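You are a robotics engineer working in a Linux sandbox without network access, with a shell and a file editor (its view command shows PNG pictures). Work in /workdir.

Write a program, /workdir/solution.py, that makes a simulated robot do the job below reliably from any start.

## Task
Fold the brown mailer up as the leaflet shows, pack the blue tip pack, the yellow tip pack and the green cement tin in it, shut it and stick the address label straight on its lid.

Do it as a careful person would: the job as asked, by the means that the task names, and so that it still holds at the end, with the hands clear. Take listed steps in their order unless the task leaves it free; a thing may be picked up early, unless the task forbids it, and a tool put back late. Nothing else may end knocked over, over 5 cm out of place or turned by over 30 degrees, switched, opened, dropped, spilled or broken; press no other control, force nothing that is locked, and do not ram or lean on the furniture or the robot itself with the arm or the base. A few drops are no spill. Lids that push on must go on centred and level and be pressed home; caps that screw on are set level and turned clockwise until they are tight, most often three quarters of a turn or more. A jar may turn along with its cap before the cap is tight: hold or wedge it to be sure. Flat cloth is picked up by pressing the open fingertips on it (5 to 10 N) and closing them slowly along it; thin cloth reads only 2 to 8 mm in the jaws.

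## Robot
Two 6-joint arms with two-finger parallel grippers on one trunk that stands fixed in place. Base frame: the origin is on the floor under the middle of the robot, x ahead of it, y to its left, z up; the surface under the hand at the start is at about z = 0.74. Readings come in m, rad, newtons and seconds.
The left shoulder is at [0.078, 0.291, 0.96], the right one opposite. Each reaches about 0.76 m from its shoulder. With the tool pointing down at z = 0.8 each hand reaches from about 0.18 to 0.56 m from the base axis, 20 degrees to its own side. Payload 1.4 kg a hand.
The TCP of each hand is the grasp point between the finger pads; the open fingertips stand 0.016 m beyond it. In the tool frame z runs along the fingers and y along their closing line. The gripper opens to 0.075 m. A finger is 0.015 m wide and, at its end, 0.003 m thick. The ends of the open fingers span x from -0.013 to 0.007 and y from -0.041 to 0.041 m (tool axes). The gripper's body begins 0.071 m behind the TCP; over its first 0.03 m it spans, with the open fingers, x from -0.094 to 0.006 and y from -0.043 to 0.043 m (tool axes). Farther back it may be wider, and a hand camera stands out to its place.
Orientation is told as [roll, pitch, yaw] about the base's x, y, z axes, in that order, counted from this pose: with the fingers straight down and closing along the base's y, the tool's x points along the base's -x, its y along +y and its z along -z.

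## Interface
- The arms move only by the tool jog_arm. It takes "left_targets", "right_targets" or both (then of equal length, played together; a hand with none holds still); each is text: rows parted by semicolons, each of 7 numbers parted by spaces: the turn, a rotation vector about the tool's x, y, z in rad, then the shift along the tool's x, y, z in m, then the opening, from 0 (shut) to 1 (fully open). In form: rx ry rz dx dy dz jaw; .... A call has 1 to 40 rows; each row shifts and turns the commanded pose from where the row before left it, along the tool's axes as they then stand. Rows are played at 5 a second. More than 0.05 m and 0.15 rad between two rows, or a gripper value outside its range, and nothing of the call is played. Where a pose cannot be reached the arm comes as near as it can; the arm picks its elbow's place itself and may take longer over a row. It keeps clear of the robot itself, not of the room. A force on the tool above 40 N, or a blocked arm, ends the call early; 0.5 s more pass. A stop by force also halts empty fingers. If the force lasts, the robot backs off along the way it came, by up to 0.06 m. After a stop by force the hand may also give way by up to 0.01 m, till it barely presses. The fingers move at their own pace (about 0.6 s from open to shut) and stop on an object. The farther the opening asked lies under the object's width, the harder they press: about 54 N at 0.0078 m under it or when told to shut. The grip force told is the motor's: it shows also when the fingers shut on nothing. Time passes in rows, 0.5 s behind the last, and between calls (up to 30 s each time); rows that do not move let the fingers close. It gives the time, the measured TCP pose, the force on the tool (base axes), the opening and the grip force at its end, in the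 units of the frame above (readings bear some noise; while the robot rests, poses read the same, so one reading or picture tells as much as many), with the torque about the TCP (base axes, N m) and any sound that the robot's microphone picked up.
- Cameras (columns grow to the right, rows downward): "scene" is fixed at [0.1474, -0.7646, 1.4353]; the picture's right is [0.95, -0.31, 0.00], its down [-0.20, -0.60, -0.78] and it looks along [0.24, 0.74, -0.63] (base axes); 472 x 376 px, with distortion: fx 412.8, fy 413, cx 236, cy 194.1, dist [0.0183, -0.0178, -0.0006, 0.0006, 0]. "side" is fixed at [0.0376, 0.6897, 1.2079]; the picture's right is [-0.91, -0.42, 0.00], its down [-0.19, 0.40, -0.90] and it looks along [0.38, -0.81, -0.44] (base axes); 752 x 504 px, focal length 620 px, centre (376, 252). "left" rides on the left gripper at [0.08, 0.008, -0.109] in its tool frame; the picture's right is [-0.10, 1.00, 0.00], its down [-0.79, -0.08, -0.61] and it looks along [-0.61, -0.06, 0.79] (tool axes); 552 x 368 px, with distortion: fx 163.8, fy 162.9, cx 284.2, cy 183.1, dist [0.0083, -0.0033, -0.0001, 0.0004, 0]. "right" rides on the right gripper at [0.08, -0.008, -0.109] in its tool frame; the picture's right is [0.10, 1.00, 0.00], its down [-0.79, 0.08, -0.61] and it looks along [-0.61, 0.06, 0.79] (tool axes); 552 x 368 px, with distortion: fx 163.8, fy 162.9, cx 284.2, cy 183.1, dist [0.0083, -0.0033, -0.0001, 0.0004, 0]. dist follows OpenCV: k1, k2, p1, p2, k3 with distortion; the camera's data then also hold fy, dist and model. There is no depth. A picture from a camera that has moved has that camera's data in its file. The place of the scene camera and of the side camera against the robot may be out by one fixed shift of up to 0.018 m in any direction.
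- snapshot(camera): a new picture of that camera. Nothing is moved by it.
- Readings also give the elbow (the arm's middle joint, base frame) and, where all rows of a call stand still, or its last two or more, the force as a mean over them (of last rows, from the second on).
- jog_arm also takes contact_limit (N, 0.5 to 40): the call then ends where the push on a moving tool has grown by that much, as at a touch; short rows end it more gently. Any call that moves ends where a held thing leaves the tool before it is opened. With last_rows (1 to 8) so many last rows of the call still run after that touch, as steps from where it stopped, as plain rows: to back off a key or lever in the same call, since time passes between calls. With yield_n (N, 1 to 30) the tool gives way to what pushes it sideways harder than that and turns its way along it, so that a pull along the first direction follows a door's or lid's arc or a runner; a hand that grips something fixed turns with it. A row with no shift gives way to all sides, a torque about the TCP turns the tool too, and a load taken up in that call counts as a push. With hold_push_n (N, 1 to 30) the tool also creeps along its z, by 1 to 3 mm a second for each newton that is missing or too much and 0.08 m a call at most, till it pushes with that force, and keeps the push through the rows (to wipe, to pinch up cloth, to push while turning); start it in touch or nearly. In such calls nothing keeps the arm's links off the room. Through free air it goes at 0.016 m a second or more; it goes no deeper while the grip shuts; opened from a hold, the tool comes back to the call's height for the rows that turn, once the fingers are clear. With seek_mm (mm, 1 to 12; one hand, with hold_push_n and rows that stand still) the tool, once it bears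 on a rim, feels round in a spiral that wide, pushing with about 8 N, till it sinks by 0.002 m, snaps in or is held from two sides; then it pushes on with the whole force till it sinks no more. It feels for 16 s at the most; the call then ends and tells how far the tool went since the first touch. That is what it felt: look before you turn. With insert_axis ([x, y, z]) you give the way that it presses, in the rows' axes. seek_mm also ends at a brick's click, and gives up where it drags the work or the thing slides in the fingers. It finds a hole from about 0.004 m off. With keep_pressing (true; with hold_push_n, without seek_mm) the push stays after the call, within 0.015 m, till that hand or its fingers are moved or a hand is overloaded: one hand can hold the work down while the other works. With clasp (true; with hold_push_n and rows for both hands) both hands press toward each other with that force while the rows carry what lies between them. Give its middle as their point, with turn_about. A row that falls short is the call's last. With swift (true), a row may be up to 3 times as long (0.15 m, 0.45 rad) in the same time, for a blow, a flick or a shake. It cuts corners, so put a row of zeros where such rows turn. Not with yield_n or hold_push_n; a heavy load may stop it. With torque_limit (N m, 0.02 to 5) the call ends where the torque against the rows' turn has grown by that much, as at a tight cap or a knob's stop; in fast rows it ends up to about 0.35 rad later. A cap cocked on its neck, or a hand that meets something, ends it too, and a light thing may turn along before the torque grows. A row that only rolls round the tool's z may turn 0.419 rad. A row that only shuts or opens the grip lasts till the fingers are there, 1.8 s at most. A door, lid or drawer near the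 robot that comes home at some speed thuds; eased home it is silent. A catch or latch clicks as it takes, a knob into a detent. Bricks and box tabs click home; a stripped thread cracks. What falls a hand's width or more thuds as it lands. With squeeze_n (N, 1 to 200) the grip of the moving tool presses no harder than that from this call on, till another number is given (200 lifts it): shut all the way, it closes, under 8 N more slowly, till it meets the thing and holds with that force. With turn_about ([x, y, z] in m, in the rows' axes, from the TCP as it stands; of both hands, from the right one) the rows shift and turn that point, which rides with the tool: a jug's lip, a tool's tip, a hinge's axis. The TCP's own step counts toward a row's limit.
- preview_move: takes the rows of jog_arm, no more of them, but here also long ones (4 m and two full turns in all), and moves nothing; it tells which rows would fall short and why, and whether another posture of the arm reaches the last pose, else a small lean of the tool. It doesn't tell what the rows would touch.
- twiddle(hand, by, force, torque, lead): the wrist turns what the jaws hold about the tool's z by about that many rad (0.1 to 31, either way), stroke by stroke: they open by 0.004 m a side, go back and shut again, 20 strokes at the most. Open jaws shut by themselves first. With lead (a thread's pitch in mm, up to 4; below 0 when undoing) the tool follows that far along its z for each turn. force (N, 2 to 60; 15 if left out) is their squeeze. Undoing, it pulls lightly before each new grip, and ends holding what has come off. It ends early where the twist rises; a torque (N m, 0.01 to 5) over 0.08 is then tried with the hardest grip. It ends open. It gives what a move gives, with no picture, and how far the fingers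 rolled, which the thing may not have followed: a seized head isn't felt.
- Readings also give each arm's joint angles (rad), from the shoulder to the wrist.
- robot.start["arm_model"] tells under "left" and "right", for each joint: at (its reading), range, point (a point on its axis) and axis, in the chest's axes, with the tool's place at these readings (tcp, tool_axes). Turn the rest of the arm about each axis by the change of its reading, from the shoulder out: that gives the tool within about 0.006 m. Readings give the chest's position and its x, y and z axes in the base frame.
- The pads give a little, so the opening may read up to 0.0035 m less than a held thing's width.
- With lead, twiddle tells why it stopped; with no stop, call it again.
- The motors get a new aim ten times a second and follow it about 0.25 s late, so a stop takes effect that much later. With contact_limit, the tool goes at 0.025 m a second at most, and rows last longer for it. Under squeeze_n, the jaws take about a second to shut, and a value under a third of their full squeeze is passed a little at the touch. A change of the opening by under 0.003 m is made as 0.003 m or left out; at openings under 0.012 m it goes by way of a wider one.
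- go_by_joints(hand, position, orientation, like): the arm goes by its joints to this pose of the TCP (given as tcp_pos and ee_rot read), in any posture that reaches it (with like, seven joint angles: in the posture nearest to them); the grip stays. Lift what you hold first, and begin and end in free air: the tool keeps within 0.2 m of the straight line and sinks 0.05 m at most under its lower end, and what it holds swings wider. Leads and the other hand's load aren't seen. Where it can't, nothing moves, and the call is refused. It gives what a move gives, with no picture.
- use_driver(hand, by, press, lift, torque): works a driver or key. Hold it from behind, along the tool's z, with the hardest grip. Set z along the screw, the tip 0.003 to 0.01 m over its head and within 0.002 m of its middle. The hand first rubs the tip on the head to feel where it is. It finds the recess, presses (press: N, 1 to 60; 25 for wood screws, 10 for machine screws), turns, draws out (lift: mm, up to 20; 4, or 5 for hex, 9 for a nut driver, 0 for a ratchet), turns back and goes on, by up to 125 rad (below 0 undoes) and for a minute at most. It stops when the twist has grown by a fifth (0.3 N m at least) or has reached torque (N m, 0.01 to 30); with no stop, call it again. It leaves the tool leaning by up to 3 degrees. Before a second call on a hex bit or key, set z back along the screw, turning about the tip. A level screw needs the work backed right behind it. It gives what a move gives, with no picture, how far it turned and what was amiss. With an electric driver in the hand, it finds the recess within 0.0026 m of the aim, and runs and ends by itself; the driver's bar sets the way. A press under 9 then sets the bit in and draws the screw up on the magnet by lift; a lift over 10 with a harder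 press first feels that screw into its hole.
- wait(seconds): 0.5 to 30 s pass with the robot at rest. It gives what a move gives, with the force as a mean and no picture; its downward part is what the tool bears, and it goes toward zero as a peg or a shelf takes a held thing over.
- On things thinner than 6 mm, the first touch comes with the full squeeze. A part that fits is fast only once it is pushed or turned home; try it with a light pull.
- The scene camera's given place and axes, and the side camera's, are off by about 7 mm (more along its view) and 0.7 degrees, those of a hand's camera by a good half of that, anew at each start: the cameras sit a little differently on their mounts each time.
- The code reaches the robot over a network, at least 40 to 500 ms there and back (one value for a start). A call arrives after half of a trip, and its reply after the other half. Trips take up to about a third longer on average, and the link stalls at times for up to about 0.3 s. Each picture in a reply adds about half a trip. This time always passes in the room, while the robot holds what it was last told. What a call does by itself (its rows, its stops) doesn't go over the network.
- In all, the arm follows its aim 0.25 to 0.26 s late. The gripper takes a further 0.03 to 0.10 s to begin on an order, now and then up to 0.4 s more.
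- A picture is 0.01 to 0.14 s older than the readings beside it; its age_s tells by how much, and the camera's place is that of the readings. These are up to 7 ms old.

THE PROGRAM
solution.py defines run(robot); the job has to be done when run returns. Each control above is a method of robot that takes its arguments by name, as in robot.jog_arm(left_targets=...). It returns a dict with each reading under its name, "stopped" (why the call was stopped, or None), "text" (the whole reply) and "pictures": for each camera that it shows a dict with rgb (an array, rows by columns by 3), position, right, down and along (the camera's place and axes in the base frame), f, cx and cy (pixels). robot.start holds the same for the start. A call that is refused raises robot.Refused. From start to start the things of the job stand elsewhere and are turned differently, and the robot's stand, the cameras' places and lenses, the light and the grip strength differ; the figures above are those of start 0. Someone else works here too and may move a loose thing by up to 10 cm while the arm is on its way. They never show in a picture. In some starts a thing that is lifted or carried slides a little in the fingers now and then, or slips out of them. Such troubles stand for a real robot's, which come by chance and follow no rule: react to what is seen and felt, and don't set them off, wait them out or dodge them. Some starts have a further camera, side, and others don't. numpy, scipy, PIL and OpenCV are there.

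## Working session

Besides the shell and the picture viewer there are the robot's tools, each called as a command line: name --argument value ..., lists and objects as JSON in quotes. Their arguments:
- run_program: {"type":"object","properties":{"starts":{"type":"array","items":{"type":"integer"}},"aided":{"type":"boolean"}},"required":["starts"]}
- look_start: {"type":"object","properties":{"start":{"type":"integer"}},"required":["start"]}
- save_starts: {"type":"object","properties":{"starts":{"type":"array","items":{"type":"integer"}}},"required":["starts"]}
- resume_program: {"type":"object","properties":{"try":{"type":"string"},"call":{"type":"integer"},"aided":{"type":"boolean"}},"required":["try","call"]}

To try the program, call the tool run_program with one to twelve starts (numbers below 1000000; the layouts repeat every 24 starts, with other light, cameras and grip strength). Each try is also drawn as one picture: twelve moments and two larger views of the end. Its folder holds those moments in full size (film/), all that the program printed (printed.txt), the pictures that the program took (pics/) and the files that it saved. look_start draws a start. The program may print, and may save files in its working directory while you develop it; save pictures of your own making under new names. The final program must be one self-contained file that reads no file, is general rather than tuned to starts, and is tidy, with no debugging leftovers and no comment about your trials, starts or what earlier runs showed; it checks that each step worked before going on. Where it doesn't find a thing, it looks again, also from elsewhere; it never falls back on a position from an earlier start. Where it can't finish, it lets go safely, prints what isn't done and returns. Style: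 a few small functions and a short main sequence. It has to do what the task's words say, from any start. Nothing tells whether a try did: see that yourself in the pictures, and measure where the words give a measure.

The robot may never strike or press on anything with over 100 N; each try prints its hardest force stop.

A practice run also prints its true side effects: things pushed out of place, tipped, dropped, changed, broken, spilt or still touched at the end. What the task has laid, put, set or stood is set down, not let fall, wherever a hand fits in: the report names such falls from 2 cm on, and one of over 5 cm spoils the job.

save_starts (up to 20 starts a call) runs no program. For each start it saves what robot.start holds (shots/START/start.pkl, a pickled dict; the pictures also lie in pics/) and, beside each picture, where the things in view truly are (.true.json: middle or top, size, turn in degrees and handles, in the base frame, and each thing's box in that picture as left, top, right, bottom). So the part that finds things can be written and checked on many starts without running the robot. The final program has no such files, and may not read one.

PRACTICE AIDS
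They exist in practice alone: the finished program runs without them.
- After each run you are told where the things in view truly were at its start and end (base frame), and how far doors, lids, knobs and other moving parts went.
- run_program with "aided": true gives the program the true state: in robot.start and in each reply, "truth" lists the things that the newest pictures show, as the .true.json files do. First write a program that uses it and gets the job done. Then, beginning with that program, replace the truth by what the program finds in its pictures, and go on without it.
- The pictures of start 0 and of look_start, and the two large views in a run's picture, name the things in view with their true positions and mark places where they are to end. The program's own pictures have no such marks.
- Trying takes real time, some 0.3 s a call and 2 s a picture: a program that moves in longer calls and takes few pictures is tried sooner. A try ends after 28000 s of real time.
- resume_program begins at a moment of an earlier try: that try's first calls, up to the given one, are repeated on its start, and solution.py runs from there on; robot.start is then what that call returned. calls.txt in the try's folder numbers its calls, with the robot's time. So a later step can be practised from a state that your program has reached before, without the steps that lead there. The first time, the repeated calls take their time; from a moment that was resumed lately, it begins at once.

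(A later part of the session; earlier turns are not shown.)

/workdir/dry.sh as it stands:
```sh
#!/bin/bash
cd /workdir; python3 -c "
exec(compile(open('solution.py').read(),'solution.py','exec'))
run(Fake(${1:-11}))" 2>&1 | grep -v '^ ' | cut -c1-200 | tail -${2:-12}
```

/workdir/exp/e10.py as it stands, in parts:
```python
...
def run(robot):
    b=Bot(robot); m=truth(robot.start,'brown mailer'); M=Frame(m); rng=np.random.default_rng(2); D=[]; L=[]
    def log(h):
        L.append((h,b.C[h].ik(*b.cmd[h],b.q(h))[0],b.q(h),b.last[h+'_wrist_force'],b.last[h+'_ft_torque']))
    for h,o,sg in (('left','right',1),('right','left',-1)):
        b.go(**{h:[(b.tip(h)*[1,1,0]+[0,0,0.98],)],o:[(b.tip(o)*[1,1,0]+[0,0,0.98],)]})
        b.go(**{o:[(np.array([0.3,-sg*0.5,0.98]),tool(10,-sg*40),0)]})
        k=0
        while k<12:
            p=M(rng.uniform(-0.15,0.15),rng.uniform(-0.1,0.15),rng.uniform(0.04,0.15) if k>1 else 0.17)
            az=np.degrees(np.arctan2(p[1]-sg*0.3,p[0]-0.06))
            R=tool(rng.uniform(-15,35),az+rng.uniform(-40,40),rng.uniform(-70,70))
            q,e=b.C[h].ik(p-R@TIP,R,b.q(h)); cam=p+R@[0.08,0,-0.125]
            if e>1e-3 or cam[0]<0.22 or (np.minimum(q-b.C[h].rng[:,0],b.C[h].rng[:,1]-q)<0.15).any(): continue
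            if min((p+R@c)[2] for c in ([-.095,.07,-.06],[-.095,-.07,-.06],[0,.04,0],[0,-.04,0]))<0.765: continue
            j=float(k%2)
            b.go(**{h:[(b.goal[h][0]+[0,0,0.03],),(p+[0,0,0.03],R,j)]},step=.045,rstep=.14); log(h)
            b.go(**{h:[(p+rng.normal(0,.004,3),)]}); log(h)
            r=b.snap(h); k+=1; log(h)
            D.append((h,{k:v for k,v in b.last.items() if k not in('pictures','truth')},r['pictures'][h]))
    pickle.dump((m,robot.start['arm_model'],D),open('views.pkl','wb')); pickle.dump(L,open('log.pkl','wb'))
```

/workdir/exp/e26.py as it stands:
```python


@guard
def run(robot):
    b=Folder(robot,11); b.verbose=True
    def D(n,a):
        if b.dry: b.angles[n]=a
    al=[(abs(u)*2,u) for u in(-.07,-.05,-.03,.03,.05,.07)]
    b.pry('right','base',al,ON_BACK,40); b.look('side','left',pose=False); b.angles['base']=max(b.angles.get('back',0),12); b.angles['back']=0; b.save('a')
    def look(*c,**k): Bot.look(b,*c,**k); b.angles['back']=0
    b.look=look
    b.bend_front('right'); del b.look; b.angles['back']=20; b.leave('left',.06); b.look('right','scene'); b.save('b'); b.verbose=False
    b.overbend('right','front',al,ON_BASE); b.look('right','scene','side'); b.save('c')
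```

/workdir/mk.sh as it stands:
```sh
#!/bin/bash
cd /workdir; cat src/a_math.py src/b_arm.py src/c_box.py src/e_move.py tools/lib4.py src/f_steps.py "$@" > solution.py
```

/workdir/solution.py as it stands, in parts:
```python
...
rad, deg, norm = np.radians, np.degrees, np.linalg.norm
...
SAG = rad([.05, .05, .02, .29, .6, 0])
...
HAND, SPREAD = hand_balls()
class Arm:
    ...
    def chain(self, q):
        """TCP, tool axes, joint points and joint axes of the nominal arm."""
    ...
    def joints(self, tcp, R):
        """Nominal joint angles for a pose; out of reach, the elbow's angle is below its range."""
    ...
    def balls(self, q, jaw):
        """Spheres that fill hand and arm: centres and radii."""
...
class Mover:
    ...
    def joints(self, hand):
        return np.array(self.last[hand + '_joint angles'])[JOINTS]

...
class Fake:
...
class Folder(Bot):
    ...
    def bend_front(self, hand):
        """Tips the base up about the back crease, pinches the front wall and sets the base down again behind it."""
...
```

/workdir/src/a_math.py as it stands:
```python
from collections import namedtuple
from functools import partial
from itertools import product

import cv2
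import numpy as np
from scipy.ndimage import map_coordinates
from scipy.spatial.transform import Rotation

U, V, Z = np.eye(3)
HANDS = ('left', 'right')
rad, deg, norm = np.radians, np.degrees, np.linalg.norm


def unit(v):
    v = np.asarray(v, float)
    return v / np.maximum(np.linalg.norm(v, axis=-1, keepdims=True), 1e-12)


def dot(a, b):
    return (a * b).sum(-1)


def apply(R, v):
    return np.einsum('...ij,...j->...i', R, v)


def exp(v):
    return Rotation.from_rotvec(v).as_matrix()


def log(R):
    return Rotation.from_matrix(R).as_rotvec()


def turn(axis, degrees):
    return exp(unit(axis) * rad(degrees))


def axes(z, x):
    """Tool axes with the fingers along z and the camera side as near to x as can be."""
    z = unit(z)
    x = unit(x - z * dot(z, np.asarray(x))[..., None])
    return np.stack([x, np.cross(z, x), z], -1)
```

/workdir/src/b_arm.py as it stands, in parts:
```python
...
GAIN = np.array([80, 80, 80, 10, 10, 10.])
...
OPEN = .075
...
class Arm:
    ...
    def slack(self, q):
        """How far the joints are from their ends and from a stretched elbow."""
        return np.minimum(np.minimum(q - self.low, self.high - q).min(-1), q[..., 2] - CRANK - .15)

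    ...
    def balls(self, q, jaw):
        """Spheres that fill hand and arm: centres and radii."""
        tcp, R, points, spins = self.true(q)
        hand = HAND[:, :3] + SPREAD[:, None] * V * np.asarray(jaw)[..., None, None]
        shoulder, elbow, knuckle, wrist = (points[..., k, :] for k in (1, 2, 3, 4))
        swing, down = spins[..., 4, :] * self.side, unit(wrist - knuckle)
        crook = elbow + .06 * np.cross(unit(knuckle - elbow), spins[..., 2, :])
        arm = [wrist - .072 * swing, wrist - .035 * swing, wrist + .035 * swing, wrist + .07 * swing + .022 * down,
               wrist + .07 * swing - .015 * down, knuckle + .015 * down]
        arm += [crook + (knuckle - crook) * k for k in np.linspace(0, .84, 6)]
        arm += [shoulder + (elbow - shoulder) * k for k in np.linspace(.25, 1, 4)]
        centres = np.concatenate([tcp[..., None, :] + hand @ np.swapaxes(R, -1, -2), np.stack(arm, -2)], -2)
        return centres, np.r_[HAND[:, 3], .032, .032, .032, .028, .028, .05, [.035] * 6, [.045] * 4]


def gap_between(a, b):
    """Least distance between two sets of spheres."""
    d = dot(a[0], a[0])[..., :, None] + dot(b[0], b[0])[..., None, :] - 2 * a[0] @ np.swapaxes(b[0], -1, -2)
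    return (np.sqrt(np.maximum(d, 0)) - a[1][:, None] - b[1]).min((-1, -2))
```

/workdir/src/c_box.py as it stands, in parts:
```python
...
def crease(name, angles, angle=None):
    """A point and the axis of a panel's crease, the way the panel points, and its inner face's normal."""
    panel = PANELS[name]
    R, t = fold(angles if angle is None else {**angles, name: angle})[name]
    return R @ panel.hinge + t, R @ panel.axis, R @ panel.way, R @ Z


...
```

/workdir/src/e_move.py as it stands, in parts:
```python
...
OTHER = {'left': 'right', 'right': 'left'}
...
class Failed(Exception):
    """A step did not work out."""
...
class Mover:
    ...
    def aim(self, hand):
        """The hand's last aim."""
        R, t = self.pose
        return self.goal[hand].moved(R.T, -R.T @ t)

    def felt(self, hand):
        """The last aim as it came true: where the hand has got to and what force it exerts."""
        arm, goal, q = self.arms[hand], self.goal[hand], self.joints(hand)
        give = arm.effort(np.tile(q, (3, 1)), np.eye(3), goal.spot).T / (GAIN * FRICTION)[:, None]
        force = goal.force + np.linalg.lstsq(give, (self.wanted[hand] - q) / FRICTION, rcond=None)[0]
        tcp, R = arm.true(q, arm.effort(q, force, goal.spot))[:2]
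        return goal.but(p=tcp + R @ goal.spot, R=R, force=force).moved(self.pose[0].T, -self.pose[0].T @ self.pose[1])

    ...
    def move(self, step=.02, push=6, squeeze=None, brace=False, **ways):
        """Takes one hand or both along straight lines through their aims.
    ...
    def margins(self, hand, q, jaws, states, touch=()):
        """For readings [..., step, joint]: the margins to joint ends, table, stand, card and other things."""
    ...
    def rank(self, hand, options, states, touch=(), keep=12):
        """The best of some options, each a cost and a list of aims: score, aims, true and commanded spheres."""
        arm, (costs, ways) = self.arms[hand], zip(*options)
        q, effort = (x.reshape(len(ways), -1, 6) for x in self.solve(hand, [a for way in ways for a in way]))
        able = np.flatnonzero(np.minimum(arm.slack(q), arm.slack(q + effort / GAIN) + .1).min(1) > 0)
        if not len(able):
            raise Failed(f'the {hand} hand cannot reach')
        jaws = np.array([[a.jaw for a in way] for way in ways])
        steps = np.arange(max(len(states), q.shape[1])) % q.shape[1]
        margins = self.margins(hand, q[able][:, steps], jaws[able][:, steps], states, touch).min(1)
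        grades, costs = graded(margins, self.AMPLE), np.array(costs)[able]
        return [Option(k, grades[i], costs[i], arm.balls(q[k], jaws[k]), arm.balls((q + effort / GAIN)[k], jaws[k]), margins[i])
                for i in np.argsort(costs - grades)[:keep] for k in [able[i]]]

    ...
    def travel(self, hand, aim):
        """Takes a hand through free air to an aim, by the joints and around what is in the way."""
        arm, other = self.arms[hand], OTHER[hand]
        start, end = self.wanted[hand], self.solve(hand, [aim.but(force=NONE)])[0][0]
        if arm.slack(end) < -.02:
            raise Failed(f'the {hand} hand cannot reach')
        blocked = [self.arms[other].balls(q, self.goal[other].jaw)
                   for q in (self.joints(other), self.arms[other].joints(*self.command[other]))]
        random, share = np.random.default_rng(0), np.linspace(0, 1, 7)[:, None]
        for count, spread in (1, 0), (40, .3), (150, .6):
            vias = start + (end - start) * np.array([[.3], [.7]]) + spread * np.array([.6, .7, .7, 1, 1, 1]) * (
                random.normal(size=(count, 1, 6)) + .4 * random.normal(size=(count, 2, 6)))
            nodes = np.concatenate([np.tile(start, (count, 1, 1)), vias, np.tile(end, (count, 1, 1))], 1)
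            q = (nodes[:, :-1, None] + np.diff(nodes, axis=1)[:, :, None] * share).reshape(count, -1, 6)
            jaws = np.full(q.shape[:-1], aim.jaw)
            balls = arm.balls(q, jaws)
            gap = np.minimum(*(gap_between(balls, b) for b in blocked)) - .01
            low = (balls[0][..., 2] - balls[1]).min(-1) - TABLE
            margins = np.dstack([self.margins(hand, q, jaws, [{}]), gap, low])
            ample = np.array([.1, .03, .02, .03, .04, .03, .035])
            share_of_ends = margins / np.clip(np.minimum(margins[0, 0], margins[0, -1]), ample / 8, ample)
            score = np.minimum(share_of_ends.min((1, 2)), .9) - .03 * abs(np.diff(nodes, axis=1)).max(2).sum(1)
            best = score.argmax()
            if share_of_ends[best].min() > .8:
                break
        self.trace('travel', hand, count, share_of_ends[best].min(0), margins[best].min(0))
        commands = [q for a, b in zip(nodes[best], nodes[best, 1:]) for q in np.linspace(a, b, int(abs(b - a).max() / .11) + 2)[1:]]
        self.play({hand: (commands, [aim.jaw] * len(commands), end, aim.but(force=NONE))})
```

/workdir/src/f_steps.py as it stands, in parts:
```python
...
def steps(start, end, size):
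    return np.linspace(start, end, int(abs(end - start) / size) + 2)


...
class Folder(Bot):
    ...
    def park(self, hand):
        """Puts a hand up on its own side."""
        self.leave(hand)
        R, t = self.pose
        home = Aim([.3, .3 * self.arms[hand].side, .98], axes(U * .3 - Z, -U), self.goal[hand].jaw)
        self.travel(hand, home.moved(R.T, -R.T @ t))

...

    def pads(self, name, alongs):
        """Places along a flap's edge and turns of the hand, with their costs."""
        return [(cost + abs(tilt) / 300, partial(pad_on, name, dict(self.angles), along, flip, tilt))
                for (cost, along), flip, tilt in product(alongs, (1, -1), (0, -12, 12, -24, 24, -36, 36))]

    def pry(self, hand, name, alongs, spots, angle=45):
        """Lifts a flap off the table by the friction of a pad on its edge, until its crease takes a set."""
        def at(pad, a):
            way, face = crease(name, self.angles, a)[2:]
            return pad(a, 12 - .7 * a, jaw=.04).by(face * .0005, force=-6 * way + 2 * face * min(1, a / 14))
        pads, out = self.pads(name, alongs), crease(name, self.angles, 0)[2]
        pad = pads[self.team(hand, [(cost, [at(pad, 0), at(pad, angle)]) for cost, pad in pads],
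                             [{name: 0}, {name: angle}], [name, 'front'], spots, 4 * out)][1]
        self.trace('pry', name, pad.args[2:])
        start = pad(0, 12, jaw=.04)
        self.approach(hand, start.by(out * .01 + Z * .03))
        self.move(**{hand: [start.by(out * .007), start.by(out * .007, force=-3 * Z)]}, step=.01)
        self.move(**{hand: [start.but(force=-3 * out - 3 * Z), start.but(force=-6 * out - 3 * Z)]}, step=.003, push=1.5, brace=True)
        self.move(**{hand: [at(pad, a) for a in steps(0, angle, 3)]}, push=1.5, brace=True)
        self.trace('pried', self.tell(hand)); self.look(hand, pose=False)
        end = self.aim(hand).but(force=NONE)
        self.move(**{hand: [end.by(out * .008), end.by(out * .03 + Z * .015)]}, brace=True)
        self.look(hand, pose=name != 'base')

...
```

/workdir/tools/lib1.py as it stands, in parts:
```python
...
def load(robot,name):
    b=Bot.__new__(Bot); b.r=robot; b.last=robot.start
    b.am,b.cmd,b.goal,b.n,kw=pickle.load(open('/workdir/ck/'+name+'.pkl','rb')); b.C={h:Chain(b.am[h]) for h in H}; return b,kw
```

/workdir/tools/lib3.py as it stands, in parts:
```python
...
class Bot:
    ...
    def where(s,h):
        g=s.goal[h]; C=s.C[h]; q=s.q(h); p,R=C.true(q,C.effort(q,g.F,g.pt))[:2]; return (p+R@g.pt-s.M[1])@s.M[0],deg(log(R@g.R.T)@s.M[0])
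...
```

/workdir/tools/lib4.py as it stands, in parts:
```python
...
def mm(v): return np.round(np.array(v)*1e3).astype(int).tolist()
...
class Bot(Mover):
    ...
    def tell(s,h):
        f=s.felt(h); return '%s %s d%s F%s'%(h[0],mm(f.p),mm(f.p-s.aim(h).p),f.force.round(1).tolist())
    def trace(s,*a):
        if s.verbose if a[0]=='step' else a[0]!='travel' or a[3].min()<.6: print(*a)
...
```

View /workdir/v/m.png

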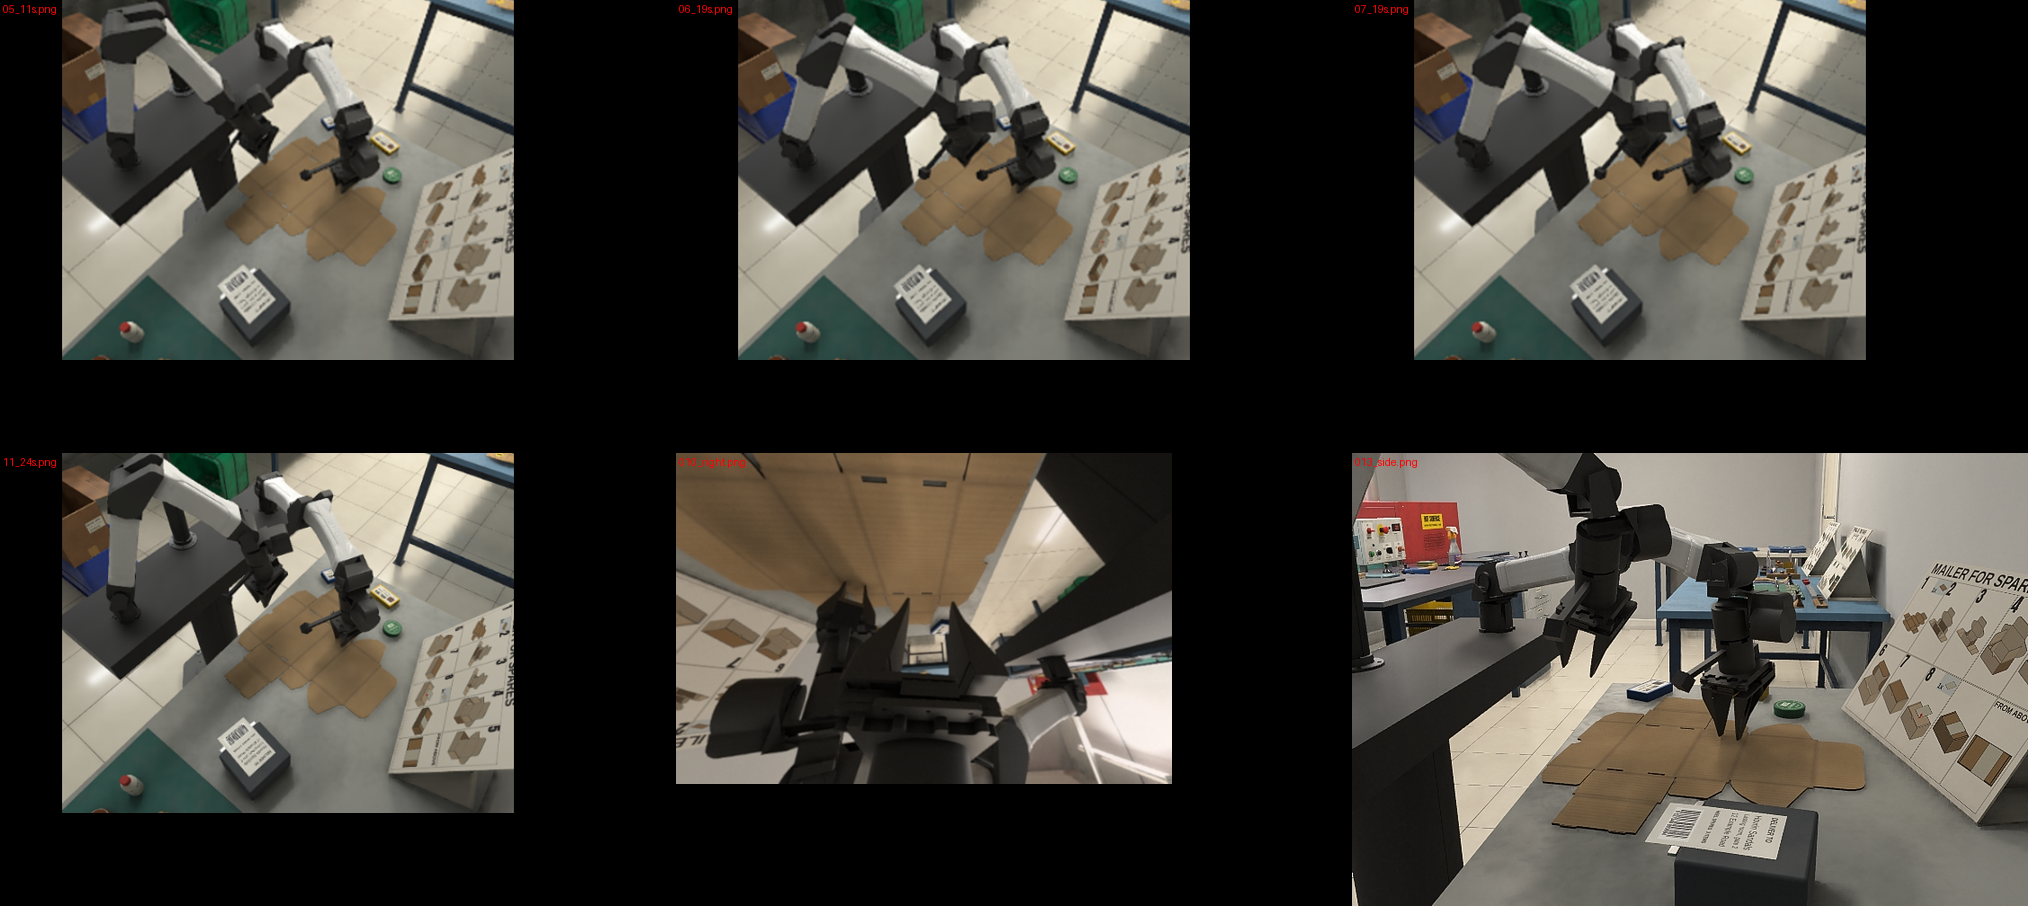

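```bash
cd /workdir && cat > /tmp/t.py <<'E'
exec(compile(open('/workdir/solution.py').read(),'solution.py','exec'))
b=Folder(Fake(11),11,'a')
def play(plans,**k):
    cm,j=plans['right'][:2]; L=b.arms['left']; R=b.arms['right']
    for q in cm[:9]:
        out=[]
        for ql in b.wanted['left'],L.joints(*b.command['left']):
            (c,r),(c2,r2)=R.balls(q,j[0]),L.balls(ql,.03); d=norm(c[:,None]-c2,axis=-1)-r[:,None]-r2; i,k=np.unravel_index(d.argmin(),d.shape); out+=[d.min().round(3),i-len(HAND),k-len(HAND)]
        print(q,*out,R.chain(q)[0])
    raise SystemExit
b.play=play
b.bend_front('right')
E
python3 /tmp/t.py
```

```text
team right [-60, 100, 3] -25 [-0.2  0.1 -1. ] [0.868 0.049 0.045 0.033] [0.253 0.024 0.286 0.02 ] 0.053 0.038
bend (-0.05, -1, -12)
[ 0.684  0.414  1.744  0.813  1.127 -0.698] 0.057 3 10 0.069 -18 9 [ 0.318 -0.03   0.877]
[ 0.729  0.403  1.791  0.755  1.208 -0.673] 0.055 3 10 0.065 3 9 [ 0.314 -0.029  0.867]
[ 0.774  0.391  1.837  0.696  1.29  -0.647] 0.054 3 9 0.057 3 8 [ 0.309 -0.027  0.859]
[ 0.835  0.376  1.899  0.617  1.398 -0.612] 0.057 3 9 0.052 3 8 [ 0.304 -0.025  0.849]
[ 0.895  0.361  1.961  0.539  1.507 -0.578] 0.063 4 8 0.054 3 7 [ 0.299 -0.024  0.841]
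[ 0.955  0.346  2.024  0.46   1.615 -0.544] 0.061 3 15 0.055 3 15 [ 0.293 -0.023  0.836]
[ 1.     0.334  2.07   0.402  1.696 -0.518] 0.059 3 15 0.053 3 15 [ 0.289 -0.022  0.833]
[ 1.045  0.323  2.117  0.343  1.778 -0.492] 0.062 3 15 0.056 3 15 [ 0.284 -0.022  0.831]
[ 1.09   0.311  2.163  0.284  1.859 -0.466] 0.069 3 15 0.063 3 15 [ 0.28  -0.022  0.83 ]
```

```bash
cd /workdir && cat > exp/e27.py <<'E'


def run(robot):
    b=Folder(robot,11); rng=np.random.default_rng(1); out=[]
    for h in HANDS: b.arms[h].error=np.zeros(12)
    b.park('left'); b.park('right')
    def rnd(h):
        A=b.arms[h]
        while 1:
            p=np.array([rng.uniform(.26,.55),rng.uniform(-.12,.12)+.03*A.side,rng.uniform(.76,.92)])
            R=axes(-Z+rng.normal(size=3)*[.45,.45,0],turn(Z,rng.uniform(0,360))@U); q=A.joints(p,R)
            c,r=A.balls(q,.03)
            if A.slack(q)>.15 and np.maximum(c[:len(HAND),0]-.19,c[:len(HAND),2]-.89).min()>.02: return q
    def rows(h,qs):
        p0,R0=b.command[h]; o=[]
        for p,R in zip(*b.arms[h].chain(np.array(qs))[:2]):
            o.append(' '.join('%.5f'%x for x in [*log(R0.T@R),*R0.T@(p-p0),.4])); p0,R0=p,R
        return ';'.join(o)
    while len(out)<(3 if b.dry else 420):
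        h=HANDS[len(out)%2]; o=OTHER[h]; qo,q1=rnd(o),rnd(h); q0=b.wanted[h]; k=np.linspace(0,1,120)[:,None]; Q=q0+(q1-q0)*k
        g=gap_between(b.arms[h].balls(Q,np.full(120,.03)),b.arms[o].balls(qo,.03))
        if g[0]<.1 or g.min()>.02: continue
        i0=np.argmax(g<.09); i1=np.argmax(g<-.02) or 119
        qs=[q0]*8+list(np.linspace(q0,Q[i0],7)[1:])+list(np.linspace(Q[i0],Q[i1],27)[1:])
        qos=list(np.linspace(b.wanted[o],qo,9)[1:])+[qo]*32
        try: t=robot.preview_move(**{h+'_targets':rows(h,qs),o+'_targets':rows(o,qos)})['text']
        except robot.Refused as e: t='REFUSED '+str(e)
        out.append((h,np.array(qs),qo,t))
    pickle.dump(out,open('probe.pkl','wb'))
    for x in out[:3]: print(x[3][:330])
E
./mk.sh exp/e27.py; ./dry.sh 11 5; rm -f probe.pkl
```

```text
(no output)
```

run_program --starts '[11]' --aided true

```text
start 11: the program ran to its end; ended at 75 s after 422 calls; force stops 0; side effects: none; picture: runs/041_start11/film.png
truly, at the start (base frame, m): brown mailer middle [0.421, -0.001, 0.741], turned -98.0 degrees; blue tip pack middle [0.369, 0.274, 0.749], turned -116.0 degrees; brown mailer inside top [0.425, -0.001, 0.743], turned -98.0 degrees; yellow tip pack middle [0.551, 0.285, 0.749], turned 166.0 degrees; green cement tin middle [0.632, 0.184, 0.748], turned 66.0 degrees; address label middle [0.54, -0.367, 0.815], turned -99.0 degrees; brown mailer right front ear middle [0.313, -0.107, 0.741], turned to -0.0 degrees (shut 90.0, open 0.0); brown mailer right outer wall middle [0.402, -0.135, 0.741], turned to -0.0 degrees (shut 90.0, open 0.0); brown mailer right wall top middle [0.396, -0.174, 0.741], turned to 0.0 degrees (shut 90.0, open 0.0); brown mailer right inner wall middle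 [0.391, -0.213, 0.741], turned to 0.0 degrees (shut 90.0, open 0.0); brown mailer front wall middle [0.329, 0.012, 0.741], turned to -0.0 degrees (shut 90.0, open 0.0); brown mailer right back ear middle [0.495, -0.133, 0.741], turned to 0.0 degrees (shut 90.0, open 0.0); brown mailer back wall middle [0.513, -0.014, 0.741], turned to -0.0 degrees (shut 90.0, open 0.0); brown mailer left front ear middle [0.347, 0.131, 0.741], turned to -0.0 degrees (shut 90.0, open 0.0); brown mailer right lid wing middle [0.587, -0.139, 0.741], turned to 0.0 degrees (shut 90.0, open 0.0); brown mailer left outer wall middle [0.439, 0.133, 0.741], turned to -0.0 degrees (shut 90.0, open 0.0)
truly, at the end (base frame, m): brown mailer middle [0.421, -0.001, 0.741], turned -98.0 degrees; blue tip pack middle [0.369, 0.274, 0.749], turned -116.0 degrees; brown mailer inside top [0.425, -0.001, 0.743], turned -98.0 degrees; yellow tip pack middle [0.551, 0.285, 0.749], turned 166.0 degrees; green cement tin middle [0.632, 0.184, 0.748], turned 66.0 degrees; address label middle [0.54, -0.367, 0.815], turned -99.0 degrees; brown mailer right inner wall middle [0.391, -0.213, 0.741], turned to 0.0 degrees (shut 90.0, open 0.0); brown mailer right wall top middle [0.396, -0.174, 0.741], turned to 0.0 degrees (shut 90.0, open 0.0); brown mailer left front ear middle [0.347, 0.131, 0.741], turned to -0.0 degrees (shut 90.0, open 0.0); brown mailer left inner wall middle [0.45, 0.211, 0.741], turned to 0.0 degrees (shut 90.0, open 0.0); brown mailer right front ear middle [0.313, -0.107, 0.741], turned to -0.0 degrees (shut 90.0, open 0.0); brown mailer left wall top middle [0.445, 0.172, 0.741], turned to 0.0 degrees (shut 90.0, open 0.0); brown mailer right outer wall middle [0.402, -0.135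, 0.741], turned to -0.0 degrees (shut 90.0, open 0.0); brown mailer left outer wall middle [0.439, 0.133, 0.741], turned to -0.0 degrees (shut 90.0, open 0.0); label feeder middle [0.565, -0.371, 0.777], turned -99.0 degrees; brown mailer right back ear middle [0.495, -0.133, 0.741], turned to 0.0 degrees (shut 90.0, open 0.0)
truly, parts that move: brown mailer right front ear turns from 90 (shut) to 0 (open) degrees: -0 at the start, -0 to -0 on the way, -0 at the end; brown mailer right outer wall turns from 90 (shut) to 0 (open) degrees: -0 at the start, -0 to -0 on the way, -0 at the end; brown mailer right wall top turns from 90 (shut) to 0 (open) degrees: 0 at the start, 0 to 0 on the way, 0 at the end; brown mailer right inner wall turns from 90 (shut) to 0 (open) degrees: 0 at the start, 0 to 0 on the way, 0 at the end; brown mailer front wall turns from 90 (shut) to 0 (open) degrees: -0 at the start, -0 to -0 on the way, -0 at the end; brown mailer right back ear turns from 90 (shut) to 0 (open) degrees: 0 at the start, 0 to 0 on the way, 0 at the end; brown mailer back wall turns from 90 (shut) to 0 (open) degrees: -0 at the start, -0 to -0 on the way, -0 at the end; brown mailer left front ear turns from 90 (shut) to 0 (open) degrees: -0 at the start, -0 to -0 on the way, -0 at the end
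left hand would fall short: row 28, 29, 30, 31, 32, 33, 34, 35, 36, 37, 38, 39, 40 (row 28: the arm would meet the other arm; short by 0.004 m and 0.017 rad; another posture of the arm reaches the last pose)
right hand would fall short: row 36, 37, 38, 39, 40 (row 36: the arm would meet the other arm; short by 0.006 m and 0.017 rad; another posture of the arm reaches the last pose)
left hand would fall short: row 36, 37, 38, 39, 40 (row 36: the arm would meet the other arm; short by 0.007 m and 0.035 rad; another posture of the arm reaches the last pose)
```

```bash
cd /workdir && cat > tools/pr4.py <<'E'
exec(compile(open('/workdir/solution.py').read(),'solution.py','exec'))
import re,collections
b=Folder(Fake(11),11)
for h in HANDS: b.arms[h].error=np.zeros(12)
SAG[:]=0
D=pickle.load(open('/workdir/runs/041_start11/probe.pkl','rb')); S=[]; n=len(HAND); odd=0
def nm(i): return 'A%d'%(i-n) if i>=n else 'fing' if i<n-17 else 'body' if i<n-8 else 'motor' if i<n-5 else 'cam'
for h,qs,qo,t in D:
    m=re.search(h+r' hand would fall short: row (\d+)[^(]*\(row \d+: the arm would meet the other arm',t)
    if OTHER[h]+' hand would fall' in t or (not m and 'fall short' in t) or 'REF' in t: odd+=1; continue
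    k=int(m[1])-1 if m else None
    if k is not None and k<10: odd+=1; continue
    S.append((h,qs,qo,k))
print(len(S),odd)
if __name__=='__main__':
  T=collections.defaultdict(list)
  for h,qs,qo,k in S:
    if k is None: continue
    (c,r),(c2,r2)=b.arms[h].balls(qs[k],.03),b.arms[OTHER[h]].balls(qo,.03); d=norm(c[:,None]-c2,axis=-1)-r[:,None]-r2; i,j=np.unravel_index(d.argmin(),d.shape)
    T[tuple(sorted((nm(i),nm(j))))].append(round(d.min()*1e3))
  al=np.concatenate(list(T.values())); print(np.percentile(al,[0,5,25,50,75,95,100]))
  for k,v in sorted(T.items(),key=lambda x:-max(x[1]))[:22]: print(k,sorted(v)[::-1][:14])
E
python3 tools/pr4.py
```

```text
420 0
[-21. -16.  -6.   1.  15.  23.  43.]
('A3', 'A7') [43]
('A3', 'fing') [27, 24, 24, 23, 23, 23, 23, 22, 22, 21, 20, 20, 19, 19]
('A4', 'fing') [27, 26, 25, 25, 25, 24, 24, 23, 23, 23, 22, 21, 21, 21]
('A5', 'fing') [27, 23, 22, 22, 20, 20, 19, 17, 17, 16, 15, 14, 13, 13]
('A4', 'body') [24, 23, 21, 19, 19, 17, 17, 16, 16, 16, 16, 15, 15, 13]
('A5', 'body') [21, 16, 15, 15, 14, 12, 8, 3, -5]
('body', 'fing') [18, 16, 5, 5, -6, -8, -9, -15, -18]
('A2', 'fing') [18, 15, 11, 10, 5, 0, -1]
('A3', 'A3') [10, 7, 4, 1, 1, 0, -1, -7, -11]
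('A3', 'body') [9, 7, 6, 3, 3, 2, -1, -11, -13, -13, -15, -15]
('A4', 'A5') [9, 6, 6, -1, -1, -1, -2, -4, -5, -10]
('fing', 'fing') [7, -8, -9, -13, -15, -16, -16, -17, -19]
('A3', 'A5') [4, 1, 1, 0, 0, 0, -1, -1, -3, -3, -3, -4, -5, -6]
('A10', 'A4') [4]
('A4', 'motor') [4, 3]
('A3', 'A4') [3, 3, 2, 1, 0, 0, 0, -1, -2, -3, -4, -4, -5, -6]
('A2', 'A3') [1, -1, -1, -2, -2, -3, -10, -11]
('A4', 'cam') [-1, -2, -2, -3, -5, -6, -6, -10, -11, -12, -12]
('A5', 'cam') [-1, -1, -14, -15, -16, -17, -21]
('A2', 'A4') [-1]
('A4', 'A4') [-1]
('A0', 'fing') [-1, -16]
```

```bash
cd /workdir && sed -i 's/balls(qs\[k\],.03),b.arms\[OTHER\[h\]\].balls(qo,.03)/balls(qs[k],.075),b.arms[OTHER[h]].balls(qo,.075)/; s/\[:22\]/[:9]/' tools/pr4.py && python3 tools/pr4.py; python - <<'E'
s=open('exp/e27.py').read()
s=s.replace("if g[0]<.1 or g.min()>.02: continue","""if g[0]<.13 or g.min()>.04: continue
        i=np.argmax(g<.045); (c,r),(c2,r2)=b.arms[h].balls(Q[i],.03),b.arms[o].balls(qo,.03); d=norm(c[:,None]-c2,axis=-1)-r[:,None]-r2
        if max(np.unravel_index(d.argmin(),d.shape))<len(HAND)+6: continue""").replace("g<.09","g<.11").replace("420","240").replace("default_rng(1)","default_rng(2)").replace("for x in out[:3]: print(x[3][:330])","")
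s=s.replace("rng.uniform(-.12,.12)+.03*A.side,rng.uniform(.76,.92)","rng.uniform(-.14,.14),rng.uniform(.72,.95)").replace("uniform(.26,.55)","uniform(.24,.6)")
open('exp/e27.py','w').write(s)
E
./mk.sh exp/e27.py; time ./dry.sh 11 5; rm -f probe.pkl
```

```text
420 0
[-31. -19.  -9.  -2.   1.   6.  43.]
('A3', 'A7') [43]
('A4', 'fing') [11, 11, 9, 7, 6, 6, 6, 6, 5, 5, 5, 5, 4, 4]
('A4', 'A5') [9, 6, 6, -1, -1, -2, -4, -5, -10]
('A4', 'body') [9, 2]
('A5', 'fing') [8, 7, 6, 4, 3, 3, 3, 2, 2, 2, 1, 1, 0, 0]
('A3', 'fing') [7, 7, 6, 5, 5, 3, 3, 3, 3, 3, 2, 2, 1, 1]
('A3', 'body') [7, 6, 6, -1, -11, -15]
('A11', 'fing') [5]
('A3', 'A3') [4, 1, 1, -1]
real	0m2.150s
user	0m1.895s
sys	0m0.277s
```

run_program --starts '[11]' --aided true

```text
start 11: the program ran to its end; ended at 211 s after 242 calls; force stops 0; side effects: none; picture: runs/042_start11/film.png
truly, at the start (base frame, m): brown mailer middle [0.421, -0.001, 0.741], turned -98.0 degrees; blue tip pack middle [0.369, 0.274, 0.749], turned -116.0 degrees; brown mailer inside top [0.425, -0.001, 0.743], turned -98.0 degrees; yellow tip pack middle [0.551, 0.285, 0.749], turned 166.0 degrees; green cement tin middle [0.632, 0.184, 0.748], turned 66.0 degrees; address label middle [0.54, -0.367, 0.815], turned -99.0 degrees; brown mailer right front ear middle [0.313, -0.107, 0.741], turned to -0.0 degrees (shut 90.0, open 0.0); brown mailer right outer wall middle [0.402, -0.135, 0.741], turned to -0.0 degrees (shut 90.0, open 0.0); brown mailer right wall top middle [0.396, -0.174, 0.741], turned to 0.0 degrees (shut 90.0, open 0.0); brown mailer right inner wall middle [0.391, -0.213, 0.741], turned to 0.0 degrees (shut 90.0, open 0.0); brown mailer front wall middle [0.329, 0.012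, 0.741], turned to -0.0 degrees (shut 90.0, open 0.0); brown mailer right back ear middle [0.495, -0.133, 0.741], turned to 0.0 degrees (shut 90.0, open 0.0); brown mailer back wall middle [0.513, -0.014, 0.741], turned to -0.0 degrees (shut 90.0, open 0.0); brown mailer left front ear middle [0.347, 0.131, 0.741], turned to -0.0 degrees (shut 90.0, open 0.0); brown mailer right lid wing middle [0.587, -0.139, 0.741], turned to 0.0 degrees (shut 90.0, open 0.0); brown mailer left outer wall middle [0.439, 0.133, 0.741], turned to -0.0 degrees (shut 90.0, open 0.0)
truly, at the end (base frame, m): brown mailer middle [0.421, -0.001, 0.741], turned -98.0 degrees; blue tip pack middle [0.369, 0.274, 0.749], turned -116.0 degrees; brown mailer inside top [0.425, -0.001, 0.743], turned -98.0 degrees; yellow tip pack middle [0.551, 0.285, 0.749], turned 166.0 degrees; green cement tin middle [0.632, 0.184, 0.748], turned 66.0 degrees; address label middle [0.54, -0.367, 0.815], turned -99.0 degrees; brown mailer right inner wall middle [0.391, -0.213, 0.741], turned to 0.0 degrees (shut 90.0, open 0.0); brown mailer right wall top middle [0.396, -0.174, 0.741], turned to 0.0 degrees (shut 90.0, open 0.0); brown mailer left front ear middle [0.347, 0.131, 0.741], turned to -0.0 degrees (shut 90.0, open 0.0); brown mailer left inner wall middle [0.45, 0.211, 0.741], turned to 0.0 degrees (shut 90.0, open 0.0); brown mailer right front ear middle [0.313, -0.107, 0.741], turned to -0.0 degrees (shut 90.0, open 0.0); brown mailer left wall top middle [0.445, 0.172, 0.741], turned to 0.0 degrees (shut 90.0, open 0.0); brown mailer right outer wall middle [0.402, -0.135, 0.741], turned to -0.0 degrees (shut 90.0, open 0.0); brown mailer left outer wall middle [0.439, 0.133, 0.741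], turned to -0.0 degrees (shut 90.0, open 0.0); label feeder middle [0.565, -0.371, 0.777], turned -99.0 degrees; brown mailer right back ear middle [0.495, -0.133, 0.741], turned to 0.0 degrees (shut 90.0, open 0.0)
truly, parts that move: brown mailer right front ear turns from 90 (shut) to 0 (open) degrees: -0 at the start, -0 to -0 on the way, -0 at the end; brown mailer right outer wall turns from 90 (shut) to 0 (open) degrees: -0 at the start, -0 to -0 on the way, -0 at the end; brown mailer right wall top turns from 90 (shut) to 0 (open) degrees: 0 at the start, 0 to 0 on the way, 0 at the end; brown mailer right inner wall turns from 90 (shut) to 0 (open) degrees: 0 at the start, 0 to 0 on the way, 0 at the end; brown mailer front wall turns from 90 (shut) to 0 (open) degrees: -0 at the start, -0 to -0 on the way, -0 at the end; brown mailer right back ear turns from 90 (shut) to 0 (open) degrees: 0 at the start, 0 to 0 on the way, 0 at the end; brown mailer back wall turns from 90 (shut) to 0 (open) degrees: -0 at the start, -0 to -0 on the way, -0 at the end; brown mailer left front ear turns from 90 (shut) to 0 (open) degrees: -0 at the start, -0 to -0 on the way, -0 at the end
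```

```bash
cd /workdir && sed -i "s#D=pickle.load(open('/workdir/runs/041_start11/probe.pkl','rb'))#D=sum((pickle.load(open('/workdir/runs/04%d_start11/probe.pkl'%i,'rb')) for i in (1,2)),[])#" tools/pr4.py && cat > /tmp/t.py <<'E'
__name__='x'
exec(open('/workdir/tools/pr4.py').read())
from scipy.optimize import minimize
def parts(h,q):
    A=b.arms[h]; c,r=A.balls(q,.075); _,_,P,sp=A.chain(q); e,k=P[2],P[3]; d=unit(k-e); return c,r,e,np.array([d,np.cross(d,sp[2]),sp[2]]),P[1]
rows=[]
for h,qs,qo,k in S:
    for kk,blocked in ((k,1),(k-1,0)) if k is not None else ((39,0),):
        a,o=parts(h,qs[kk]),parts(OTHER[h],qo); rows.append((a,o,blocked))
def gap(x,a,o):
    def bl(a):
        c,r,e,F,sh=a; t=np.linspace(0,1,9)[:,None]
        fore=e+(np.array([x[0],x[1],0])*(1-t)+np.array([x[2],x[3],0])*t)@F; rr=x[4]+(x[5]-x[4])*t[:,0]
        return np.vstack([c[:n+6],fore,c[-4:]]),np.r_[r[:n+6],rr,r[-4:]]
    return gap_between(bl(a),bl(o))
x0=np.array([0,.06,.212,.01,.035,.035]); rows=[r for r in rows if gap_between((r[0][0][:n+6],r[0][1][:n+6]),(r[1][0][:n+6],r[1][1][:n+6]))>.012]
print(len(rows)); B=np.array([r[2] for r in rows])
def f(x):
    g=np.array([gap(x,a,o) for a,o,_ in rows]); return (np.maximum(g[B==1]-.003,0)**2).sum()*3+(np.minimum(g[B==0]-.003,0)**2).sum()
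for x in x0,minimize(lambda x:f(x)*1e4,x0,method='Powell',options=dict(maxfev=350)).x:
    g=np.array([gap(x,a,o) for a,o,_ in rows]); print(x,np.percentile(g[B==1],[0,5,50,95,100])*1e3,np.percentile(g[B==0],[0,5,50])*1e3)
E
time python3 /tmp/t.py
```

```text
660 0
378
[0.    0.06  0.212 0.01  0.035 0.035] [-13.119  -8.205   3.294  39.136  50.04 ] [-8.176 -1.657 16.152]
[-0.087  0.076  0.343 -0.035  0.079  0.022] [-36.855 -22.436  -6.591  16.395  25.857] [-34.703 -13.599   5.225]
real	0m15.102s
user	0m15.155s
sys	0m0.096s
```

```bash
cd /workdir && cat > /tmp/t.py <<'E'
__name__='x'
exec(open('/workdir/tools/pr4.py').read())
def parts(h,q):
    A=b.arms[h]; c,r=A.balls(q,.075); _,_,P,sp=A.chain(q); e,k=P[2],P[3]; d=unit(k-e); return c,r,e,np.array([d,np.cross(d,sp[2]),sp[2]*A.side]),P[1]
rows=[]
for h,qs,qo,k in S:
    if k is None: continue
    a,o=parts(h,qs[k]),parts(OTHER[h],qo); d=norm(a[0][:,None]-o[0],axis=-1)-a[1][:,None]-o[1]; i,j=np.unravel_index(d.argmin(),d.shape)
    if i>j: a,o,i,j=o,a,j,i
    if j>=n+6 and d.min()>.012: rows.append((round(d.min()*1e3),nm(i),nm(j),mm(o[3]@(a[0][i]-o[2])),round(a[1][i]*1e3),mm(a[3]@(o[0][j]-a[2]))))
for r in sorted(rows,reverse=True)[::3][:22]: print(*r)
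E
python3 /tmp/t.py
```

```text
660 0
50 A4 A7 [48, 37, -112] 28 [431, -42, -36]
46 A4 A7 [39, 69, -107] 28 [435, -52, -21]
41 A3 A8 [93, -1, -95] 28 [439, -17, -22]
38 A3 A8 [97, 19, -98] 28 [436, -29, -16]
33 A4 A8 [73, 2, -87] 28 [408, 28, 31]
32 A3 A15 [60, -8, -85] 28 [447, 50, -32]
30 A5 A8 [85, 11, -112] 50 [353, 40, 25]
28 A4 A8 [75, -20, -68] 28 [402, 36, -11]
26 A4 A15 [31, -13, -93] 28 [422, 4, -17]
25 fing A10 [147, 6, -70] 15 [498, -42, 46]
24 fing A10 [168, 4, -72] 15 [470, -8, 95]
22 A4 A8 [92, 24, -83] 28 [412, 3, -21]
19 A4 A8 [93, 20, -79] 28 [396, 14, -6]
19 A3 A9 [117, 35, -82] 28 [435, -61, -13]
16 A0 A10 [175, 32, 82] 32 [145, -113, -49]
14 fing A11 [224, 70, 18] 15 [283, -224, -90]
13 fing A8 [92, 0, -48] 15 [454, -60, -9]
```

```bash
cd /workdir && python - <<'E'
s=open('src/b_arm.py').read()
s=s.replace("crook = elbow + .06 * np.cross(unit(knuckle - elbow), spins[..., 2, :])","crook = elbow + np.cross(unit(knuckle - elbow), .045 * spins[..., 2, :]) - .018 * self.side * spins[..., 2, :]")
s=s.replace("for k in np.linspace(0, .84, 6)]","for k in np.linspace(.12, .84, 6)]").replace("[.035] * 6,",".068, .066, .056, .049, .046, .042,")
open('src/b_arm.py','w').write(s)
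s=open('src/e_move.py').read()
s=s.replace("arm.balls(q[k], jaws[k]), arm.balls((q + effort / GAIN)[k], jaws[k]), margins[i])","arm.balls(q[k], jaws[k]), arm.balls((q + effort / GAIN)[k], OPEN), margins[i])")
s=s.replace("""        blocked = [self.arms[other].balls(q, self.goal[other].jaw)
                   for q in (self.joints(other), self.arms[other].joints(*self.command[other]))]""","""        blocked = [self.arms[other].balls(q, OPEN) for q in (self.joints(other), self.arms[other].joints(*self.command[other]))]""")
s=s.replace("""            jaws = np.full(q.shape[:-1], aim.jaw)
            balls = arm.balls(q, jaws)""","""            balls = arm.balls(q, OPEN)""").replace("self.margins(hand, q, jaws, [{}])","self.margins(hand, q, aim.jaw, [{}])")
s=s.replace("score = np.minimum(share_of_ends.min((1, 2)), .9)","share_of_ends[..., 0] = np.where(margins[..., 0] > min(0, margins[0, 0, 0]), 1, share_of_ends[..., 0])\n            score = np.minimum(share_of_ends.min((1, 2)), .9)")
open('src/e_move.py','w').write(s)
E
./mk.sh exp/e26.py; python3 tools/pr4.py
```

```text
660 0
[-41.   -28.65 -17.25  -7.    -1.     6.    15.  ]
('A6', 'A9') [15, -8]
('A11', 'fing') [14, 10, 7, 2, -1, -3, -4, -7]
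('A4', 'fing') [11, 11, 9, 7, 6, 6, 6, 6, 5, 5, 5, 5, 4, 4]
('A10', 'cam') [11, 6, -1, -1, -13, -17, -20]
('A4', 'A5') [9, 6, 6, -1, -1, -2, -4, -5, -10]
('A4', 'body') [9, 2]
('A3', 'fing') [7, 7, 6, 5, 5, 3, 3, 3, 3, 3, 2, 2, 1, 1]
('A3', 'body') [7, 6, 6, -1, -11, -15]
('A5', 'fing') [6, 4, 3, 3, 3, 2, 2, 2, 1, 1, 1, 0, 0, -1]
```

```bash
cd /workdir && python - <<'E'
s=open('src/f_steps.py').read()
s=s.replace("def pads(self, name, alongs):","def pads(self, name, alongs, fuss=1):").replace("cost + abs(tilt) / 300","cost + fuss * abs(tilt) / 300")
s=s.replace("pads, out = self.pads(name, alongs), crease(name, self.angles, 0)[2]","pads, out = self.pads(name, alongs, 6), crease(name, self.angles, 0)[2]")
s=s.replace("""        self.move(**{hand: [at(pad, a) for a in steps(0, angle, 3)]}, push=1.5, brace=True)
        self.trace('pried', self.tell(hand)); self.look(hand, pose=False)
""","""        self.trace('push', self.tell(hand))
        for part in np.split(np.linspace(0, angle, 18), 3):
            self.move(**{hand: [at(pad, a) for a in part]}, push=1.5, brace=True)
            self.trace('pried', self.tell(hand))
            if norm(self.felt(hand).force) < 3:
                raise Failed('the finger slipped off the edge')
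""")
open('src/f_steps.py','w').write(s)
E
./mk.sh exp/e26.py; ./dry.sh 11 40 | grep -v '^step\|^pried\|^push'
```

```text
team right [-40, 100, 3] -18 [ 0.7  0.1 -0.7] [0.23  0.026 0.071 0.018] [0.878 0.019 0.305 0.016] 0.04 0.051
pry base (-0.07, -1, 0)
CK a 9
team right [-40, 100, 3] -18 [ 0.7  0.1 -0.7] [0.868 0.049 0.045 0.033] [0.878 0.02  0.305 0.017] 0.049 0.04
bend (-0.05, -1, -12)
pinch 0.075
CK b 26
team right [-60, 40, 3] -25 [-0.   0.2 -1. ] [0.503 0.031 0.055 0.021] [0.865 0.025 0.171 0.007] 0.028 0.028
overbend front (-0.05, -1, -36)
CK c 44
```

run_program --starts '[11]' --aided true

```text
start 11: the program ran to its end; ended at 16 s after 5 calls; force stops 0; side effects: parcel back is still touched; picture: runs/043_start11/film.png
truly, at the start (base frame, m): brown mailer middle [0.421, -0.001, 0.741], turned -98.0 degrees; blue tip pack middle [0.369, 0.274, 0.749], turned -116.0 degrees; brown mailer inside top [0.425, -0.001, 0.743], turned -98.0 degrees; yellow tip pack middle [0.551, 0.285, 0.749], turned 166.0 degrees; green cement tin middle [0.632, 0.184, 0.748], turned 66.0 degrees; address label middle [0.54, -0.367, 0.815], turned -99.0 degrees; brown mailer right front ear middle [0.313, -0.107, 0.741], turned to -0.0 degrees (shut 90.0, open 0.0); brown mailer right outer wall middle [0.402, -0.135, 0.741], turned to -0.0 degrees (shut 90.0, open 0.0); brown mailer right wall top middle [0.396, -0.174, 0.741], turned to 0.0 degrees (shut 90.0, open 0.0); brown mailer right inner wall middle [0.391, -0.213, 0.741], turned to 0.0 degrees (shut 90.0, open 0.0); brown mailer front wall middle [0.329, 0.012, 0.741], turned to -0.0 degrees (shut 90.0, open 0.0); brown mailer right back ear middle [0.495, -0.133, 0.741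], turned to 0.0 degrees (shut 90.0, open 0.0); brown mailer back wall middle [0.513, -0.014, 0.741], turned to -0.0 degrees (shut 90.0, open 0.0); brown mailer left front ear middle [0.347, 0.131, 0.741], turned to -0.0 degrees (shut 90.0, open 0.0); brown mailer right lid wing middle [0.587, -0.139, 0.741], turned to 0.0 degrees (shut 90.0, open 0.0); brown mailer left outer wall middle [0.439, 0.133, 0.741], turned to -0.0 degrees (shut 90.0, open 0.0)
truly, at the end (base frame, m): brown mailer middle [0.421, -0.002, 0.742], turned -98.0 degrees; blue tip pack middle [0.369, 0.274, 0.749], turned -116.0 degrees; brown mailer inside top [0.425, -0.002, 0.743], turned -98.0 degrees; yellow tip pack middle [0.551, 0.285, 0.749], turned 166.0 degrees; green cement tin middle [0.632, 0.184, 0.748], turned 66.0 degrees; address label middle [0.54, -0.367, 0.815], turned -99.0 degrees; brown mailer back wall middle [0.514, -0.014, 0.742], turned to 0.0 degrees (shut 90.0, open 0.0); brown mailer right front ear middle [0.314, -0.108, 0.742], turned to 0.0 degrees (shut 90.0, open 0.0); brown mailer front wall middle [0.329, 0.011, 0.742], turned to -0.0 degrees (shut 90.0, open 0.0); brown mailer left back ear middle [0.529, 0.105, 0.742], turned to 0.0 degrees (shut 90.0, open 0.0); brown mailer lid middle [0.604, -0.027, 0.742], turned to 0.0 degrees (shut 90.0, open 0.0); brown mailer left lid wing middle [0.619, 0.086, 0.742], turned to 0.0 degrees (shut 90.0, open 0.0); brown mailer left outer wall middle [0.44, 0.132, 0.742], turned to 0.0 degrees (shut 90.0, open 0.0); brown mailer right outer wall middle [0.403, -0.135, 0.742], turned to 0.0 degrees (shut 90.0, open 0.0); brown mailer right wall top middle [0.397, -0.175, 0.742], turned to 0.0 degrees (shut 90.0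, open 0.0); brown mailer left wall top middle [0.445, 0.172, 0.742], turned to -0.0 degrees (shut 90.0, open 0.0)
truly, parts that move: brown mailer right front ear turns from 90 (shut) to 0 (open) degrees: -0 at the start, -0 to -0 on the way, 0 at the end; brown mailer right outer wall turns from 90 (shut) to 0 (open) degrees: -0 at the start, -0 to -0 on the way, 0 at the end; brown mailer right wall top turns from 90 (shut) to 0 (open) degrees: 0 at the start, 0 to 0 on the way, 0 at the end; brown mailer right inner wall turns from 90 (shut) to 0 (open) degrees: 0 at the start, 0 to 0 on the way, 0 at the end; brown mailer front wall turns from 90 (shut) to 0 (open) degrees: -0 at the start, -0 to -0 on the way, -0 at the end; brown mailer right back ear turns from 90 (shut) to 0 (open) degrees: 0 at the start, 0 to 0 on the way, 0 at the end; brown mailer back wall turns from 90 (shut) to 0 (open) degrees: -0 at the start, -0 to -0 on the way, 0 at the end; brown mailer left front ear turns from 90 (shut) to 0 (open) degrees: -0 at the start, -0 to -0 on the way, -0 at the end
team right [-40, 100, 3] -18 [ 0.7  0.1 -0.7] [0.23  0.026 0.071 0.018] [0.878 0.019 0.305 0.016] 0.04 0.051
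pry base (-0.07, -1, 0)
NOTE 5 stopped in row 5 (left hand): the arm was blocked (hand on something outside); the commanded pose is now the measured one
FAILED a move was cut short: stopped in row 5 (left hand): the arm was blocked (hand on something outside); the commanded pose is now the measured one
```

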